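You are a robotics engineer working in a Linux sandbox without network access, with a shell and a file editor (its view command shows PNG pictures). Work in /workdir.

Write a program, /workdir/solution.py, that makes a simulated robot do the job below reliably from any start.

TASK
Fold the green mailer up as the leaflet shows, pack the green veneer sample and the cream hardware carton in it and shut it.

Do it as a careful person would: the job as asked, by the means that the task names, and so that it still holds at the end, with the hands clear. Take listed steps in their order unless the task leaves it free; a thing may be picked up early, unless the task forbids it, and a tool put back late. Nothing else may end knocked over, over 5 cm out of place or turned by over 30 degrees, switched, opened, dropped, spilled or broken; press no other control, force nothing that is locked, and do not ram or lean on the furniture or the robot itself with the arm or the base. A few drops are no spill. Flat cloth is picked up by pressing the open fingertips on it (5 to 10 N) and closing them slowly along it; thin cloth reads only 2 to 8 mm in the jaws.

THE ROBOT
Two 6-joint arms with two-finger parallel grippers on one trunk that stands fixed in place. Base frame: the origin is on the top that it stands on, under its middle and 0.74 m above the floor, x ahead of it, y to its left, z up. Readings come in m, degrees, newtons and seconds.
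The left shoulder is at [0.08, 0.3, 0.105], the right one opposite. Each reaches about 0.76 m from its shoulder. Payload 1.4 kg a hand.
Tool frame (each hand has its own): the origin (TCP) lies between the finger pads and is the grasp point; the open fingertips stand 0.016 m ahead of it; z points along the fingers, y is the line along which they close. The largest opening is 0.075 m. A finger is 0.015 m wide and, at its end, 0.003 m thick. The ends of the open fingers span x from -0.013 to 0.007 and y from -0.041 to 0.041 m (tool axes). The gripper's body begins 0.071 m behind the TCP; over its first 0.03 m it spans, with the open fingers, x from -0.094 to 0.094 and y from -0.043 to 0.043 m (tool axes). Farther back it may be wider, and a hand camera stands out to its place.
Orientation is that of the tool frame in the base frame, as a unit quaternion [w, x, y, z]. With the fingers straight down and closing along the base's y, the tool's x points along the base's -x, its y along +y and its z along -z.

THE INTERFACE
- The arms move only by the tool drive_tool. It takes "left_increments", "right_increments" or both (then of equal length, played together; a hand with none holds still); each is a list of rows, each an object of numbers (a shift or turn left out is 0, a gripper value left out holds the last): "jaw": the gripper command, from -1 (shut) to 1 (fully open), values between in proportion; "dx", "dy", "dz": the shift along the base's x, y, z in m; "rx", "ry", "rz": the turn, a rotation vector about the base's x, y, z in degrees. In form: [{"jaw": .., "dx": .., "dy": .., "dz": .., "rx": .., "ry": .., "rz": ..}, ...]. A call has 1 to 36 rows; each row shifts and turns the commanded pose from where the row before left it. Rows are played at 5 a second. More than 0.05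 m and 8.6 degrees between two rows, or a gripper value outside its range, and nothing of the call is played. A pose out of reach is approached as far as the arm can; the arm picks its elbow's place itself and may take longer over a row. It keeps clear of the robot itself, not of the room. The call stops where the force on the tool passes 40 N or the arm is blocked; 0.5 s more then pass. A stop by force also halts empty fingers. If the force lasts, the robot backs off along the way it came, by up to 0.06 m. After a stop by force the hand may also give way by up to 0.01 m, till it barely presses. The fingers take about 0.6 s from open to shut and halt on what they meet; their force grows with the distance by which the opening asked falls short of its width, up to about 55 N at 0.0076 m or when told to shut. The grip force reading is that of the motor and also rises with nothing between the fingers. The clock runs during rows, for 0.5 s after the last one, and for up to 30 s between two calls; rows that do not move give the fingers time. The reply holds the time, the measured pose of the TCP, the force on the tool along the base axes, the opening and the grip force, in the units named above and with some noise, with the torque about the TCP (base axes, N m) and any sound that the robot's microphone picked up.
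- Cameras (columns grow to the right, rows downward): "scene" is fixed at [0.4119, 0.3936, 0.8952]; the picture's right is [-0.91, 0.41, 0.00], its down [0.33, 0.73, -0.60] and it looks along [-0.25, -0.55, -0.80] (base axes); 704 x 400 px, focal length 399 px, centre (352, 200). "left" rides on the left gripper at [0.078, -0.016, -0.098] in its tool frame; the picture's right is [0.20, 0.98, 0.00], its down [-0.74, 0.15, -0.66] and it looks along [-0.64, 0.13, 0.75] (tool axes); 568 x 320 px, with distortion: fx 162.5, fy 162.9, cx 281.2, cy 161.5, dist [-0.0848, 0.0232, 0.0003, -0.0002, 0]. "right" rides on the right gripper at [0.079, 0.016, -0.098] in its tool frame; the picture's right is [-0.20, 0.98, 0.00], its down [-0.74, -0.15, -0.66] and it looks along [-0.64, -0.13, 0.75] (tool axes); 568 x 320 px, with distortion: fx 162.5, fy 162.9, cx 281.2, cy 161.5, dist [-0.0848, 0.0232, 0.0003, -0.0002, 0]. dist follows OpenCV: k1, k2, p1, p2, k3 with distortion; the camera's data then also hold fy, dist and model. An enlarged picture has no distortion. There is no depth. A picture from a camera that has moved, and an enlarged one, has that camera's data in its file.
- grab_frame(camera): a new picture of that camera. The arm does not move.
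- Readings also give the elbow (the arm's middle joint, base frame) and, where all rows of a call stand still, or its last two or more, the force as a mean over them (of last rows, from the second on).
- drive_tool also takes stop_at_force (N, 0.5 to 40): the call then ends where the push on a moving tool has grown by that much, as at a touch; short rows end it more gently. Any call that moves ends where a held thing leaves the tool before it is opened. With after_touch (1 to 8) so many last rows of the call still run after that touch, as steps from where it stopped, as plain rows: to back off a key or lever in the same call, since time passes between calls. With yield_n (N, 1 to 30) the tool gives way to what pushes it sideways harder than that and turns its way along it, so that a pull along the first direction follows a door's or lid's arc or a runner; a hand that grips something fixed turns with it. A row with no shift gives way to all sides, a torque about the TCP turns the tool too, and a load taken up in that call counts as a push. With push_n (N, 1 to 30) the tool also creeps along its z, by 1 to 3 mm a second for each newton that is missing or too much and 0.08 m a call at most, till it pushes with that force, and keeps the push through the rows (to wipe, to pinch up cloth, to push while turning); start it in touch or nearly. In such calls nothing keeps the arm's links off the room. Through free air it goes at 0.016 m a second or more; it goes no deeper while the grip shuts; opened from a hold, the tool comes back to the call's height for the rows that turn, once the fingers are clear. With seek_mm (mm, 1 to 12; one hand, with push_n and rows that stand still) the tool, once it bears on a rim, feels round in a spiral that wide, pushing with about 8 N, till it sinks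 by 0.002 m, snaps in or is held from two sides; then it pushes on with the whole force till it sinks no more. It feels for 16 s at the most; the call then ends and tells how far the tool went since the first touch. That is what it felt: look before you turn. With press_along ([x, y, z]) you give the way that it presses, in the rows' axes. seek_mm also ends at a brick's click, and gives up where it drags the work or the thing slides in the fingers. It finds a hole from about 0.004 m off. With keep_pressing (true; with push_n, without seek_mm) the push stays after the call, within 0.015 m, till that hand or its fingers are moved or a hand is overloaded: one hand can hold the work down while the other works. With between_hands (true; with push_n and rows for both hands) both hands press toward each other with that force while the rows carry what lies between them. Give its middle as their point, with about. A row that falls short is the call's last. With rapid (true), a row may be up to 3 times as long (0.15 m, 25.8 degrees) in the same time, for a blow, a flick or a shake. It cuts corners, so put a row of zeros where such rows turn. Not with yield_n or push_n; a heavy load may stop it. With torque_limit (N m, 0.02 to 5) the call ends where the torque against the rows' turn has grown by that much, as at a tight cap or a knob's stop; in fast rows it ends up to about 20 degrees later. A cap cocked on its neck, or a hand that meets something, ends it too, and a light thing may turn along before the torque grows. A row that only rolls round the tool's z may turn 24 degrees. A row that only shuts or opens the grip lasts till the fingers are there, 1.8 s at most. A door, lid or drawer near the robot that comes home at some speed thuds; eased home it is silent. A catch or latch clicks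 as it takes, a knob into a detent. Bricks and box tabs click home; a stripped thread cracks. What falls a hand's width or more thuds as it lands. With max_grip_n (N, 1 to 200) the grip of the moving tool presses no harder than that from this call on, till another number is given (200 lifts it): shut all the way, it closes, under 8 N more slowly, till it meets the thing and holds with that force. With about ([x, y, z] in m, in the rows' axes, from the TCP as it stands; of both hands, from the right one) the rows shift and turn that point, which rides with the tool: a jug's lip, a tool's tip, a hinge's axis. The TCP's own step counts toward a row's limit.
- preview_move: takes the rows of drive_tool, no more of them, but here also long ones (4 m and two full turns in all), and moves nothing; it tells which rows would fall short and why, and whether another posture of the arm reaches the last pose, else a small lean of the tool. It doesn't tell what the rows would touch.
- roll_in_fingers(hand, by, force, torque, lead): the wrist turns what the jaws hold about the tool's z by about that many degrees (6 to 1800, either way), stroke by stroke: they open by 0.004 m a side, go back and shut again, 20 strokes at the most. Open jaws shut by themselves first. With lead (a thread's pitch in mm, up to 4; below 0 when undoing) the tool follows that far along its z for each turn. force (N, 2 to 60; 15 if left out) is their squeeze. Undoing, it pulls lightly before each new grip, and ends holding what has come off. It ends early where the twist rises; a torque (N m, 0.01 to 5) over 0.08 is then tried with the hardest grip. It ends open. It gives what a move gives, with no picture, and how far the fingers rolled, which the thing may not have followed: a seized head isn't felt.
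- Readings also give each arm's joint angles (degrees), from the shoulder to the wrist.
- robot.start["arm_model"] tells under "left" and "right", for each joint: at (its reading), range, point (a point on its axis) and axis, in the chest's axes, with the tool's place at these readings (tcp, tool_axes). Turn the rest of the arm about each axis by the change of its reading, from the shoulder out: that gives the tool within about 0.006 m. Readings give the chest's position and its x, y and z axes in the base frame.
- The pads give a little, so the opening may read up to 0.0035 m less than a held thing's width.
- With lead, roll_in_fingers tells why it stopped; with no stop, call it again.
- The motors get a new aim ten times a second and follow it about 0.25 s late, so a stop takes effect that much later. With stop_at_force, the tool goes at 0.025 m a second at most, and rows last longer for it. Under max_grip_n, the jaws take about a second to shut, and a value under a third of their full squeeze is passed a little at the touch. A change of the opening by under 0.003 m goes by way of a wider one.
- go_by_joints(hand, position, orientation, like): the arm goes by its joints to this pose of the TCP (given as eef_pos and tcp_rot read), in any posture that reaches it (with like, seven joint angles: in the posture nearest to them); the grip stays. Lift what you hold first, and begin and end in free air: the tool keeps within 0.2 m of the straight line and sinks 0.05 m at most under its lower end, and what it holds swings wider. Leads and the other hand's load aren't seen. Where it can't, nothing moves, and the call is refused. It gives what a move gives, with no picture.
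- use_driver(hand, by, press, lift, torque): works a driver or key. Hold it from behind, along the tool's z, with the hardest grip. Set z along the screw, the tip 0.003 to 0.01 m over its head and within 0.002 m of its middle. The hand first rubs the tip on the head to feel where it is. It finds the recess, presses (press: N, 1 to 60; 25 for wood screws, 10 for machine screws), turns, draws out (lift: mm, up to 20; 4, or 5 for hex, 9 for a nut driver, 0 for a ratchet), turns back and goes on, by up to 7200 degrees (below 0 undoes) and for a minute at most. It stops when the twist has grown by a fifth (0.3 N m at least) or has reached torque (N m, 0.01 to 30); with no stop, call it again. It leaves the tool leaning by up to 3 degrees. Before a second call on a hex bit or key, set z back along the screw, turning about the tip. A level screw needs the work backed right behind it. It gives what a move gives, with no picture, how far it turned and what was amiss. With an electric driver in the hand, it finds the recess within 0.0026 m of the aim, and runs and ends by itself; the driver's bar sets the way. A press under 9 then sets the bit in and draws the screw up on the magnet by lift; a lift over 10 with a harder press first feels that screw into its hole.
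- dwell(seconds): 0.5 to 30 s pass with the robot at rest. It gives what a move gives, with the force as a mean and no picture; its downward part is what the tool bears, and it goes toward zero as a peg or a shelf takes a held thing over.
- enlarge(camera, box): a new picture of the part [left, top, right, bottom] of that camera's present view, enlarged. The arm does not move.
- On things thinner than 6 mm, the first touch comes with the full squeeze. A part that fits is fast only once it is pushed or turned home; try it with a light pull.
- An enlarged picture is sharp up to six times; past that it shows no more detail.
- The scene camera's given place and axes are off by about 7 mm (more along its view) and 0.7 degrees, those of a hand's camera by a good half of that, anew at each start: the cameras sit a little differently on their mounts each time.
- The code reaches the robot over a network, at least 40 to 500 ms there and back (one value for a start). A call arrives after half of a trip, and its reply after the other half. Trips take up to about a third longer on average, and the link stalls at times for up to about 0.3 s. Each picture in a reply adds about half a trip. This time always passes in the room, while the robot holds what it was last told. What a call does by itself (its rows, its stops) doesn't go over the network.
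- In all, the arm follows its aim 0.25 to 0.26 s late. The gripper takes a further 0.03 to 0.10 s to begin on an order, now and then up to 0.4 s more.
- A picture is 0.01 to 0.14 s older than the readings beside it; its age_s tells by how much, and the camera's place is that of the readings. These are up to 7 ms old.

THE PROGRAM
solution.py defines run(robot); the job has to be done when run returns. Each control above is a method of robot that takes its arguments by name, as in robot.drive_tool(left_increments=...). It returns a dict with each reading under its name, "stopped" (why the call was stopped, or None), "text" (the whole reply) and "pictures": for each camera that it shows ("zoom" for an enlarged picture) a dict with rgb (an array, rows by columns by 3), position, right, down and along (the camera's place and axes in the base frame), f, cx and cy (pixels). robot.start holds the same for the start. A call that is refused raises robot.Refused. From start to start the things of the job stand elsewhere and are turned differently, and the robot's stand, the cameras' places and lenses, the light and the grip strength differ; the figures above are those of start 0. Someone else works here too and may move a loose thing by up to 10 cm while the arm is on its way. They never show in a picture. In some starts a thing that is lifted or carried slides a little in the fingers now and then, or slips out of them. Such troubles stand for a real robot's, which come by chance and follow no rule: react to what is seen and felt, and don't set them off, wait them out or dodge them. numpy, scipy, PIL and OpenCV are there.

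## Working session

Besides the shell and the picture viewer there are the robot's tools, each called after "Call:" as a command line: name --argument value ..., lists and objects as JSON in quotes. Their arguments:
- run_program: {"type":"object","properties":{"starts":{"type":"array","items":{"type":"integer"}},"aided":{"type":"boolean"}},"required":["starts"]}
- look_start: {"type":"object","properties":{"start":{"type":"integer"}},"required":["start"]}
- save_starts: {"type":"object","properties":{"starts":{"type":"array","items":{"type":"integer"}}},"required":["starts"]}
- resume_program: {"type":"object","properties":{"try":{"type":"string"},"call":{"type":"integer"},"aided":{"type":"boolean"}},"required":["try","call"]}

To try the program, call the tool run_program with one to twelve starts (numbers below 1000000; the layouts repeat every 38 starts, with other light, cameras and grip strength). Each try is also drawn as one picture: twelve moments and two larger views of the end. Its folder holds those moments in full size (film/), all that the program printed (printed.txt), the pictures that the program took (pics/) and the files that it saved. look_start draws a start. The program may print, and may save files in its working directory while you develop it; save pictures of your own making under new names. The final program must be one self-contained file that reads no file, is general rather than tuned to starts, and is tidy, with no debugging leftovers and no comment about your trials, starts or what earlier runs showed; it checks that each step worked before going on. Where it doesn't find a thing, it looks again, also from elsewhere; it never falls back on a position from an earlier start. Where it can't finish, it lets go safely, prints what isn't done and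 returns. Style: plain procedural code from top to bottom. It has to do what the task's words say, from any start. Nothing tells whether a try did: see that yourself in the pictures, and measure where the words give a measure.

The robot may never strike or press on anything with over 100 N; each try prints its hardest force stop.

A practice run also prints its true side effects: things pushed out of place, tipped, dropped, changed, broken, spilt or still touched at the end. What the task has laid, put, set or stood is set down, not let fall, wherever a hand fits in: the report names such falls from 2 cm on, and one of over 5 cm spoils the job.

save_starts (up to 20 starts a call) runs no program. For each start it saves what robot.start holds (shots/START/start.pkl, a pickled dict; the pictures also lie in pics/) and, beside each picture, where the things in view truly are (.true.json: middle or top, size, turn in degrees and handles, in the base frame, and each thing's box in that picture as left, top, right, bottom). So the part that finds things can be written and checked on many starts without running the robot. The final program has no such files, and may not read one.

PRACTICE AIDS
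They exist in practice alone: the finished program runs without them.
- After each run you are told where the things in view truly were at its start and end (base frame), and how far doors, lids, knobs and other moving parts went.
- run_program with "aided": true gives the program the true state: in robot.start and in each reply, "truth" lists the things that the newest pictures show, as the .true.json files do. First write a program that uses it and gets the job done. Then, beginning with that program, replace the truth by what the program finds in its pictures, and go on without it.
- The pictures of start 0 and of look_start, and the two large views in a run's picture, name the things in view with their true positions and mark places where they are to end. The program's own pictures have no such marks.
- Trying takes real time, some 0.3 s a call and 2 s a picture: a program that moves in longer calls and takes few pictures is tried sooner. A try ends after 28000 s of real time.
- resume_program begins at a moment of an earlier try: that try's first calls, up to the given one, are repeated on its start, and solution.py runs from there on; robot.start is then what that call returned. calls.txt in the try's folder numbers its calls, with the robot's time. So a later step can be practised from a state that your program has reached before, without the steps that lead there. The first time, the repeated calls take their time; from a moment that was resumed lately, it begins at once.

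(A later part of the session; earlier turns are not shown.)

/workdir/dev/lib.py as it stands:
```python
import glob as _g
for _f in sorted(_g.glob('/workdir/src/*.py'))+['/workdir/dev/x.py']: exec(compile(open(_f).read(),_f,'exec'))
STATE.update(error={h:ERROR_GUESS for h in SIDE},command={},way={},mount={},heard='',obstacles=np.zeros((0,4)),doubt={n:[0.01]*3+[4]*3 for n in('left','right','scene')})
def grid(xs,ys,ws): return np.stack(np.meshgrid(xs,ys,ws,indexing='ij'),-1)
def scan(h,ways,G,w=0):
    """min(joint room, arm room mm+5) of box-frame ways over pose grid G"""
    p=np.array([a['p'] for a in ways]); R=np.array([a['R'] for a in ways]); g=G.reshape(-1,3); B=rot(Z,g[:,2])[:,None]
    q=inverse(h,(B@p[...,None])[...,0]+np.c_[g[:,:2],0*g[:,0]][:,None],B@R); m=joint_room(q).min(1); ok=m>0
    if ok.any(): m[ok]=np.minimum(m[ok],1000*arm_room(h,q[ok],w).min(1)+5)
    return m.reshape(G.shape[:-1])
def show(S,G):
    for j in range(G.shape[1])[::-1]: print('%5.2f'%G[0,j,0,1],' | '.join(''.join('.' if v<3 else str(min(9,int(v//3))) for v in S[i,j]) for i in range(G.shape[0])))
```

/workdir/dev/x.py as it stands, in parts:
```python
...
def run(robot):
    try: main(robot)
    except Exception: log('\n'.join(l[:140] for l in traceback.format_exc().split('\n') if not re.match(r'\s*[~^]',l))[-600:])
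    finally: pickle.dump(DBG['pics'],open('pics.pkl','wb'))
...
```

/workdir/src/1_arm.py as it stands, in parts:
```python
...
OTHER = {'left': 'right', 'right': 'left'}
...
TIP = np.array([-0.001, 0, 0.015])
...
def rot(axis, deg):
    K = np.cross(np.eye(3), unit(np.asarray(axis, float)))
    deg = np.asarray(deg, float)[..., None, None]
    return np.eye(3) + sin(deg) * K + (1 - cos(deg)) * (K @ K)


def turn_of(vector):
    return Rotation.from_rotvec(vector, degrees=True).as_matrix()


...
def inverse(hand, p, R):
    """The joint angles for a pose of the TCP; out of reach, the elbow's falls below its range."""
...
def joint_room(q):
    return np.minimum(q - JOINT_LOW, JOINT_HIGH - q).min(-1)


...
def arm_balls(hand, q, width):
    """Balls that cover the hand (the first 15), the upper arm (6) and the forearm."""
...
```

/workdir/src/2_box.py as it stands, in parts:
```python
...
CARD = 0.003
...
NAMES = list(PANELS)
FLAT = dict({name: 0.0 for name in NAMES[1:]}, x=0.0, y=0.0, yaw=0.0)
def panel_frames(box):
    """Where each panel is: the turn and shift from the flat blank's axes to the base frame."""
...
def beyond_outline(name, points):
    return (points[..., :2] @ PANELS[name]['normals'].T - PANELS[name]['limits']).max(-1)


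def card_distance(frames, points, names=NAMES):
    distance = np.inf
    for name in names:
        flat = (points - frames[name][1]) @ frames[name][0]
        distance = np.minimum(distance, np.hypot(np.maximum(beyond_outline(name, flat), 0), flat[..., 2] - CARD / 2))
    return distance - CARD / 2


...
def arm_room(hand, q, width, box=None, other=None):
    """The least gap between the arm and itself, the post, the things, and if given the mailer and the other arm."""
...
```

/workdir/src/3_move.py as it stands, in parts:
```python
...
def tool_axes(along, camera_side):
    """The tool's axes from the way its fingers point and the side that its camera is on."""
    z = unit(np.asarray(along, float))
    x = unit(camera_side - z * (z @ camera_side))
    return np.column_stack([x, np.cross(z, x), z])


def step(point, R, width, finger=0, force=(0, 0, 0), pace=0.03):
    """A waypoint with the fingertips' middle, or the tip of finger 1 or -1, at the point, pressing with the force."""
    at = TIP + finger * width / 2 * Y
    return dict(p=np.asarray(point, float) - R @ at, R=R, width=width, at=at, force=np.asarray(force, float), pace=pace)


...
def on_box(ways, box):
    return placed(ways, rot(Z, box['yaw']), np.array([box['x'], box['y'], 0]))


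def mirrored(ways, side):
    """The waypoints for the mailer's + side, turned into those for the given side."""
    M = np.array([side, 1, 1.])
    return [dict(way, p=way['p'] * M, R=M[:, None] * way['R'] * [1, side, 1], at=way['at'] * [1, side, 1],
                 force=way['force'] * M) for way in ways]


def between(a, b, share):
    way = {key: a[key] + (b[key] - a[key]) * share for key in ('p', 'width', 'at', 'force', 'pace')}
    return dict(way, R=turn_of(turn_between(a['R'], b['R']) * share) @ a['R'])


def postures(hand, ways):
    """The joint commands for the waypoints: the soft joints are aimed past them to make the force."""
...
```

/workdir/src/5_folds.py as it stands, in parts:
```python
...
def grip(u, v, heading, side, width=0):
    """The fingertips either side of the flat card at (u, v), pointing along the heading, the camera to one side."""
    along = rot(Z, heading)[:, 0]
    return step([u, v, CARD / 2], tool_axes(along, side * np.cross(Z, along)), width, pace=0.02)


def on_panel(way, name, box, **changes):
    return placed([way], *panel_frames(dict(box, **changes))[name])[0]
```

```bash
cd /workdir
python3 - <<'EOF'
s=open('src/3_move.py').read()
s=s.replace('''def step(point''','''def leaning(to_u, to_v, camera):
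    """The axes of a tool that points down, its camera at that heading, with its body leant over."""
    return turn_of([-to_v, to_u, 0]) @ tool_axes(-Z, rot(Z, camera)[:, 0])


def step(point''')
open('src/3_move.py','w').write(s)
EOF
cat > dev/opt.py <<'EOF'
exec(open('/workdir/dev/lib.py').read())
from functools import lru_cache
from scipy.optimize import differential_evolution
def seg(a,b,d=4): a,b=np.array(a,float),np.array(b,float); return np.linspace(a,b,max(2,int(np.linalg.norm(b-a)/d)+1))
@lru_cache(99)
def cloud(w,s=-1):
    """balls in the tool frame, mm"""
    P=[]
    for z in (16,13,10,6,2,-2,-6,-10,-15,-20,-25,-30,-35,-40,-45,-50,-57):
        x0=np.interp(-z,[-16,0,20,37,47,51],[-4,-19,-38,-55,-75,-95]); t=np.interp(-z,[-16,0,12,20,35,50,58],[3,4.5,7,10,16,22,24])
        for sg in(1,-1):
            for y in ((w/2+t,) if w<3 else (w/2,w/2+t)): P.append(seg((x0,sg*y,z),(8,sg*y,z),5 if z>-12 else 9))
    for z in(-58,-72,-86):
        c=[(-96,-44,z),(8,-44,z),(8,44,z),(-96,44,z)]
        for a,b in zip(c,c[1:]+c[:1]): P.append(seg(a,b,9))
    P=np.vstack(P); P=np.c_[P,0*P[:,0]]
    B=[(-44,0,-100,29),(-44,0,-125,29),(-80,0,-95,18),(-44,0,-166,42),(85,-16*s,-108,17)]+[(*p,5) for p in seg((-15,0,-122),(70,-16*s,-112),10)]
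    return np.vstack([P,B])/1000
def pts(way,s=-1):
    c=cloud(round(way['width']*1000),s); return way['p']+c[:,:3]@way['R'].T,c[:,3]
def gaps(way,box,s=-1,names=NAMES):
    P,r=pts(way,s); F=panel_frames(box); d={n:1000*(card_distance(F,P,[n])-r).min() for n in names}; d['table']=1000*(P[:,2]-r).min(); return d
def touch(way,box,name,s=-1,face=-1):
    """shift the way along the panel's normal till the hand just touches its outer (face -1) side; returns way, contact (flat mm), shift"""
    R,t=panel_frames(box)[name]; P,r=pts(way,s); f=(P-t)@R; ins=(beyond_outline(name,f)<r+0.001); depth=np.where(ins,-face*(f[:,2]-CARD/2)+CARD/2+r,-9); i=depth.argmax()
    return dict(way,p=way['p']+face*depth[i]*R[:,2]),1000*f[i,:2],1000*depth[i]
def fine(ways,boxes,n=3):
    W,B=[ways[0]],[boxes[0]]
    for a,b,c,d in zip(ways,ways[1:],boxes,boxes[1:]):
        for s in np.linspace(0,1,n+1)[1:]: W.append(between(a,b,s)); B.append({k:c[k]+(d[k]-c[k])*s for k in c})
    return W,B
def reach(h,ways,pose,other=None):
    b=dict(zip(('x','y','yaw'),pose)); w=on_box(ways,b); q=inverse(h,np.array([a['p'] for a in w]),np.array([a['R'] for a in w])); j=joint_room(q).min()
    o=None if other is None else arm_balls(OTHER[h],postures(OTHER[h],on_box([other],b))[0],0)
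    return min(j,1000*arm_room(h,q,0,None,o).min()+5) if j>-10 else j
def tip(way): return np.round(1000*(way['p']+way['R']@TIP)).astype(int)
def optimise(f,bounds,it=25,pop=8,seed=0):
    r=differential_evolution(lambda x:-f(x),bounds,maxiter=it,popsize=pop,seed=seed,polish=False,tol=0); return np.round(r.x)
def soft(v): v=np.minimum(np.array(v,float),30); return v.min()+0.15*v.mean()
A=(.24,0,-90)
EOF
cat > tmp/o1.py <<'EOF'
exec(open('/workdir/dev/opt.py').read()); import sys
hold=mirrored([step([0.03,-0.025,CARD],on_panel(grip(0,0,112,-1),'front',FLAT,front=65)['R'],0)],-1)[0]
name=sys.argv[1]+' ear+'; sv=1 if 'back' in name else -1
base=dict(FLAT,front=62,back=63,lid=3,**{'wing+':10})
def f(x,show=False):
    ways,boxes,info=[],[],[]
    for e in (-12,0,30,60,90,120):
        s=max(e,0)/120; o=x[:3]*(1-s)+x[3:6]*s; box=dict(base,**{name:e}); R,t=panel_frames(box)[name]
        w,c,d=touch(step(t+R@[0.131,sv*0.0565+sv*x[6]/1000,0],leaning(*o),0),box,name); ways.append(w); boxes.append(box); info.append((c,d,o))
    G=[gaps(w,b,names=[n for n in NAMES if n!=name and n[-1]!='-']) for w,b in zip(*fine(ways,boxes,2))]
    g=min(min(d.values()) for d in G); r=[reach('right',ways,P,hold) for P in (A,(.235,-.1,-62),(.235,.1,-118))]; d=max(i[1] for i in info)
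    if show:
        for w,i in zip(ways,info): print(tip(w),np.round(i[2]),'contact',np.round(i[0]),round(i[1]))
        print('gap',g,'reach',r)
    return soft([2*g,r[0],r[1]+10,r[2]+10,40-3*d])
f(optimise(f,[(0,65),(-45,30),(-170,60)]*2+[(20,36)]),1)
EOF
(python3 tmp/o1.py front > tmp/1.txt & python3 tmp/o1.py back > tmp/2.txt; wait); cat tmp/1.txt tmp/2.txt
```

```text
[127 -90  17] [ 24. -43. -52.] contact [ 129. -108.] 14
[131 -83  20] [ 24. -43. -52.] contact [ 132. -108.] 14
[132 -63  31] [ 32. -36. -70.] contact [ 137. -103.] 10
[118 -45  40] [ 40. -29. -87.] contact [133. -87.] 4
[102 -39  44] [  48.  -22. -104.] contact [124. -90.] 5
[ 85 -39  44] [  56.  -15. -122.] contact [125. -89.] 7
gap 8.947330885323353 reach [np.float64(5.916404642319179), np.float64(2.6732539626999072), np.float64(-10.641551722432666)]
[128  90  23] [  23.   20. -150.] contact [131. 107.] 11
[131  83  26] [  23.   20. -150.] contact [133. 107.] 11
[132  64  36] [  33.   10. -141.] contact [131.  90.] 10
[122  49  43] [  44.    0. -132.] contact [133.  93.] 9
[102  40  48] [  54.  -10. -122.] contact [139.  92.] 6
[80 43 47] [  64.  -20. -113.] contact [129.  94.] 2
gap 6.319861377313581 reach [np.float64(15.61897335227684), np.float64(-3.7008573504871833), np.float64(-2.473893434890101)]
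```

```bash
cd /workdir && wc -l src/* dev/*
```

```text
  173 src/1_arm.py
   90 src/2_box.py
  165 src/3_move.py
  215 src/4_see.py
   37 src/5_folds.py
   60 src/6_steps.py
   20 dev/base0.py
   86 dev/base1.py
   40 dev/base2.py
   14 dev/body.py
    1 dev/cal26.py
   31 dev/e1.py
   38 dev/e10.py
   48 dev/e11.py
   19 dev/e12.py
   17 dev/e2.py
   21 dev/e3.py
   27 dev/e4.py
   20 dev/e5.py
   28 dev/e6.py
   27 dev/e7.py
   30 dev/e8.py
   28 dev/e9.py
   37 dev/kin.py
   12 dev/lib.py
   35 dev/mock.py
  205 dev/model.py
   20 dev/mont.py
   40 dev/opt.py
   80 dev/x.py
   27 dev/x1.py
   17 dev/x2.py
   17 dev/x2b.py
 1725 total
```

```bash
cd /workdir && cat src/1_arm.py src/2_box.py
```

```text
"""Fold the green mailer, pack the veneer sample and the hardware carton in it and shut it.

Lengths are in metres and angles in degrees. The mailer's own axes are u (along the front wall),
v (toward the lid) and z; a name that ends in + or - is the panel on that side of u.
"""
from itertools import product

import cv2
import numpy as np
from scipy.spatial.transform import Rotation

X, Y, Z = np.eye(3)
SIDE = {'left': 1.0, 'right': -1.0}
OTHER = {'left': 'right', 'right': 'left'}
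STATE = {}


class Trouble(Exception):
    """A step could not be done."""


# ---------------------------------------------------------------- the arms

JOINT_LOW = np.array([-148, -88, 24, -88, 2, -118.])
JOINT_HIGH = np.array([173, 118, 175, 88, 178, 118.])
MOTOR_GIVE = np.degrees(1 / np.array([80, 80, 80, 10, 10, 10.]))    # degrees per N m
LINK_GIVE = np.array([0.06, 0.06, 0.04, 0.58, 0.7, 0.7])            # the same, unseen by the motors
TIP = np.array([-0.001, 0, 0.015])
OPEN = 0.075
# An arm's errors: six joint offsets, the camera's shift and turn, the foot's shift and tilt.
ERROR_GUESS = np.r_[np.zeros(16), -1.0]
ERROR_SPREAD = np.r_[1.2, 0.8, 0.8, 2.5, 2.5, 2.5, [0.004] * 3, [0.35] * 3, 0.012, 0.004, 0.003, 0.4, 0.6]


def sin(deg):
    return np.sin(np.radians(deg))


def cos(deg):
    return np.cos(np.radians(deg))


def unit(v):
    return v / np.linalg.norm(v, axis=-1, keepdims=True)


def rot(axis, deg):
    K = np.cross(np.eye(3), unit(np.asarray(axis, float)))
    deg = np.asarray(deg, float)[..., None, None]
    return np.eye(3) + sin(deg) * K + (1 - cos(deg)) * (K @ K)


def turn_of(vector):
    return Rotation.from_rotvec(vector, degrees=True).as_matrix()


def turn_between(R0, R1):
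    return Rotation.from_matrix(R1 @ np.swapaxes(R0, -1, -2)).as_rotvec(degrees=True)


def foot_of(hand):
    return np.array([0.06, 0.3 * SIDE[hand], 0.105])


def forward(hand, q):
    """The TCP's place and axes, and each joint's place and axis, for one or many postures."""
    s, q = SIDE[hand], np.moveaxis(np.asarray(q, float), -1, 0)
    swing = rot(Z, -s * q[0])
    pitch = swing @ rot(Y, q[1] + q[2] + q[3] - 180)
    lean = pitch @ rot(X, s * (q[4] - 90))
    R = lean @ rot(Z, s * q[5]) * [-1, 1, -1]
    shoulder = foot_of(hand) + swing @ [0.02, 0, 0]
    elbow = shoulder + swing @ rot(Y, q[1]) @ [0, 0, 0.264]
    wrist = elbow + swing @ rot(Y, q[1] + q[2] - 90) @ [0.245, 0, 0.06]
    knuckle = wrist + pitch @ [0, 0, -0.074]
    places = np.stack([shoulder - swing @ [0.02, 0, 0], shoulder, elbow, wrist, knuckle, knuckle], -2)
    axes = np.stack([-s * swing @ Z, swing @ Y, swing @ Y, swing @ Y, s * pitch @ X, s * lean @ Z], -2)
    return knuckle + R @ [0.044, 0, 0.1663], R, places, axes


def inverse(hand, p, R):
    """The joint angles for a pose of the TCP; out of reach, the elbow's falls below its range."""
    s = SIDE[hand]
    w = p - R @ [0.044, 0, 0.1663] - foot_of(hand)
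    swing = np.arctan2(w[..., 1], w[..., 0])
    M = rot(Z, -np.degrees(swing)) @ R * [-1, 1, -1]
    pitch = np.arctan2(M[..., 0, 2], M[..., 2, 2])
    lean = np.arcsin(np.clip(-M[..., 1, 2], -1, 1))
    roll = np.arctan2(M[..., 1, 0], M[..., 1, 1])
    r = np.hypot(w[..., 0], w[..., 1]) - 0.02 + 0.074 * np.sin(pitch)
    z = w[..., 2] + 0.074 * np.cos(pitch)
    upper, fore = 0.264, np.hypot(0.245, 0.06)
    c = (r * r + z * z - upper ** 2 - fore ** 2) / (2 * upper * fore)
    bend = np.arccos(np.clip(c, -1, 1))
    shoulder = np.arctan2(r, z) - np.arctan2(fore * np.sin(bend), upper + fore * np.cos(bend))
    elbow = bend + np.arctan2(0.06, 0.245)
    return np.degrees(np.stack([-s * swing, shoulder, elbow - np.maximum(c - 1, 0),
                                pitch - shoulder - elbow + np.pi, np.pi / 2 + s * lean, s * roll], -1))


def joint_room(q):
    return np.minimum(q - JOINT_LOW, JOINT_HIGH - q).min(-1)


def joint_torques(places, axes, point, force):
    return (np.cross(point[..., None, :] - places, force[..., None, :]) * axes).sum(-1)


def sag(hand, q):
    """How far the arm's weight bends each joint beyond its reading."""
    p, R, places, axes = forward(hand, q)
    loads = ((1.4, places[..., 1:3, :].mean(-2)), (1.0, places[..., 2:4, :].mean(-2)),
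             (0.45, places[..., 4, :] + 0.04 * SIDE[hand] * axes[..., 4, :]),
             (0.4, p + R @ [-0.044, 0, -0.16]), (0.7, p + R @ [-0.035, 0, -0.09]))
    return LINK_GIVE * sum(joint_torques(places, axes, middle, -9.8 * mass * Z) * (np.arange(6) <= link + 1)
                           for link, (mass, middle) in enumerate(loads))


def true_forward(hand, q):
    """Like forward, from the joints' readings to where the arm really is."""
    error, foot = STATE['error'][hand], foot_of(hand)
    tilt, shift = turn_of([*error[15:], 0]), foot + error[12:15]
    p, R, places, axes = forward(hand, q + error[:6] + sag(hand, q))
    return (p - foot) @ tilt.T + shift, tilt @ R, (places - foot) @ tilt.T + shift, axes @ tilt.T


def true_inverse(hand, p, R):
    error, foot = STATE['error'][hand], foot_of(hand)
    tilt = turn_of([*error[15:], 0])
    q = inverse(hand, (p - foot - error[12:15]) @ tilt + foot, tilt.T @ R) - error[:6]
    return q - sag(hand, q)


def read_pose(hand):
    w, *xyz = STATE['reading'][hand + '_tcp_rot']
    return np.array(STATE['reading'][hand + '_eef_pos'], float), Rotation.from_quat([*xyz, w]).as_matrix()


def joints(hand):
    return inverse(hand, *read_pose(hand))


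def opening(hand):
    return STATE['reading'][hand + '_width']


def with_radii(middles, radii):
    return np.concatenate([middles, np.broadcast_to(np.array(radii)[:, None], middles.shape[:-1] + (1,))], -1)


def tool_balls(hand, p, R, width):
    """Balls (x, y, z, radius) that cover the two fingers (4 each), the gripper's body and its camera."""
    w, s = width / 2 + 0.003, SIDE[hand]
    finger = np.array([[-0.002, w, 0.009, 0.007], [-0.011, w, -0.010, 0.018],
                       [-0.02, w, -0.04, 0.027], [-0.068, w, -0.05, 0.027]])
    tool = np.vstack([finger, finger * [1, -1, 1, 1],
                      [[-0.025, 0, -0.085, 0.048], [-0.06, 0, -0.085, 0.048], [-0.044, 0, -0.13, 0.04],
                       [-0.044, 0, -0.166, 0.045], [0.015, 0, -0.13, 0.02], [0.05, -0.01 * s, -0.122, 0.02],
                       [0.083, -0.016 * s, -0.106, 0.024]]])
    return with_radii(p[..., None, :] + tool[:, :3] @ np.swapaxes(R, -1, -2), tool[:, 3])


def arm_balls(hand, q, width):
    """Balls that cover the hand (the first 15), the upper arm (6) and the forearm."""
    p, R, places, axes = true_forward(hand, q)
    shoulder, elbow, wrist, knuckle = (places[..., j, :] for j in (1, 2, 3, 4))
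    bend = elbow + 0.057 * (wrist - elbow) + 0.231 * np.cross(wrist - elbow, axes[..., 2, :])
    links = [shoulder + (elbow - shoulder) * t for t in np.linspace(0, 1, 6)]
    links += [bend + (wrist - bend) * t for t in np.linspace(0.2, 1, 5)] + [knuckle + 0.065 * SIDE[hand] * axes[..., 4, :]]
    radii = [0.065] + [0.045] * 4 + [0.058] + [0.045] * 5 + [0.048]
    return np.concatenate([tool_balls(hand, p, R, width), with_radii(np.stack(links, -2), radii)], -2)


# ---------------------------------------------------------------- the mailer and what stands round it

CARD = 0.003
POST = np.array([[0, 0, z, 0.05 if z < 0.1 else 0.028] for z in np.arange(0.02, 0.9, 0.03)])


def make_panels():
    """The flat blank: for each panel its parent, a point on its hinge, the hinge's axis and its outline."""
    def strip(u, v0, v1):
        return [(-u, v0), (u, v0), (u, v1), (-u, v1)]
    tuck = [(-82, 227), (82, 227), (82, 260.3), (79.2, 270.8), (71.5, 278.5), (61, 281.3),
            (-61, 281.3), (-71.5, 278.5), (-79.2, 270.8), (-82, 260.3)]
    ear = [(95.2, 59.6), (143.5, 59.6), (147, 63.2), (147, 99.6), (122, 113.4), (95.2, 115.2)]
    wing = [(87.3, 120.3), (95.6, 121.4), (102, 124), (111, 130), (121, 140.3), (129.5, 152),
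            (138, 166.3), (138, 201.8), (87.3, 220.2)]
    table = [('base', None, (0, 0), (1, 0), strip(98.3, -56.5, 56.5)),
             ('front', 'base', (0, -56.5), (-1, 0), strip(95.2, -117.3, -56.5)),
             ('back', 'base', (0, 56.5), (1, 0), strip(95.2, 56.5, 117.5)),
             ('lid', 'back', (0, 117.5), (1, 0), strip(87.3, 117.5, 227)),
             ('tuck', 'lid', (0, 227), (1, 0), tuck)]
    for s, tag in ((1, '+'), (-1, '-')):
        for name, parent, outline in (
                ('outer', 'base', [(98.3, -57.6), (159.7, -57.6), (159.7, 57.6), (98.3, 57.6)]),
                ('top', 'outer' + tag, [(159.7, -53.6), (166.2, -53.6), (166.2, 53.6), (159.7, 53.6)]),
                ('inner', 'top' + tag, [(166.2, -53.3), (224.8, -50.6), (224.8, 50.6), (166.2, 53.3)]),
                ('front ear', 'front', [(u, -v) for u, v in ear[::-1]]),
                ('back ear', 'back', ear), ('wing', 'lid', wing)):
            hinge = min(u for u, v in outline)
            table.append((name + tag, parent, (s * hinge, 0), (0, -s), [(s * u, v) for u, v in outline][::s]))
    panels = {}
    for name, parent, hinge, axis, outline in table:
        outline = np.array(outline) / 1000
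        normals = unit(np.roll(outline, -1, 0) - outline) @ [[0, -1], [1, 0]]
        panels[name] = dict(parent=parent, hinge=np.array([*hinge, 1.5]) / 1000, axis=np.array([*axis, 0.]),
                            outline=outline, normals=normals, limits=(normals * outline).sum(1))
    return panels


PANELS = make_panels()
NAMES = list(PANELS)
FLAT = dict({name: 0.0 for name in NAMES[1:]}, x=0.0, y=0.0, yaw=0.0)


def panel_frames(box):
    """Where each panel is: the turn and shift from the flat blank's axes to the base frame."""
    frames = {'base': (rot(Z, box['yaw']), np.array([box['x'], box['y'], 0]))}
    for name in NAMES[1:]:
        panel = PANELS[name]
        R, t = frames[panel['parent']]
        turn = rot(panel['axis'], box[name])
        frames[name] = (R @ turn, t + R @ (panel['hinge'] - turn @ panel['hinge']))
    return frames


def beyond_outline(name, points):
    return (points[..., :2] @ PANELS[name]['normals'].T - PANELS[name]['limits']).max(-1)


def card_distance(frames, points, names=NAMES):
    distance = np.inf
    for name in names:
        flat = (points - frames[name][1]) @ frames[name][0]
        distance = np.minimum(distance, np.hypot(np.maximum(beyond_outline(name, flat), 0), flat[..., 2] - CARD / 2))
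    return distance - CARD / 2


def ball_gap(balls, others):
    """The least gap between each set of balls and the others."""
    c, o = balls[..., :3], others[:, :3]
    squares = (c * c).sum(-1)[..., None] - 2 * c @ o.T + (o * o).sum(-1)
    return (np.sqrt(np.maximum(squares, 0)) - balls[..., 3:] - others[:, 3]).min((-1, -2), initial=1)


def arm_room(hand, q, width, box=None, other=None):
    """The least gap between the arm and itself, the post, the things, and if given the mailer and the other arm."""
    balls = arm_balls(hand, q, width)
    c, r = balls[..., :3], balls[..., 3]
    own = np.linalg.norm(c[..., :15, None, :] - c[..., None, 15:20, :], axis=-1)
    foot = [[*foot_of(hand)[:2], 0.03, 0.045]]
    gaps = [(own - r[..., :15, None] - r[..., None, 15:20]).min((-1, -2)) + 0.01,
            ball_gap(balls[..., :15, :], np.array(foot)),
            ball_gap(np.delete(balls, 15, -2), np.vstack([POST, STATE['obstacles']])),
            (c[..., 2] - r)[..., 10:].min(-1)]
    if box is not None:
        gaps += [np.delete(card_distance(panel_frames(box), c) - r, 15, -1).min(-1), (c[..., 2] - r).min(-1) - 0.012]
    if other is not None:
        gaps.append(ball_gap(balls, other) - 0.005)
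    return np.min(gaps, 0)
```

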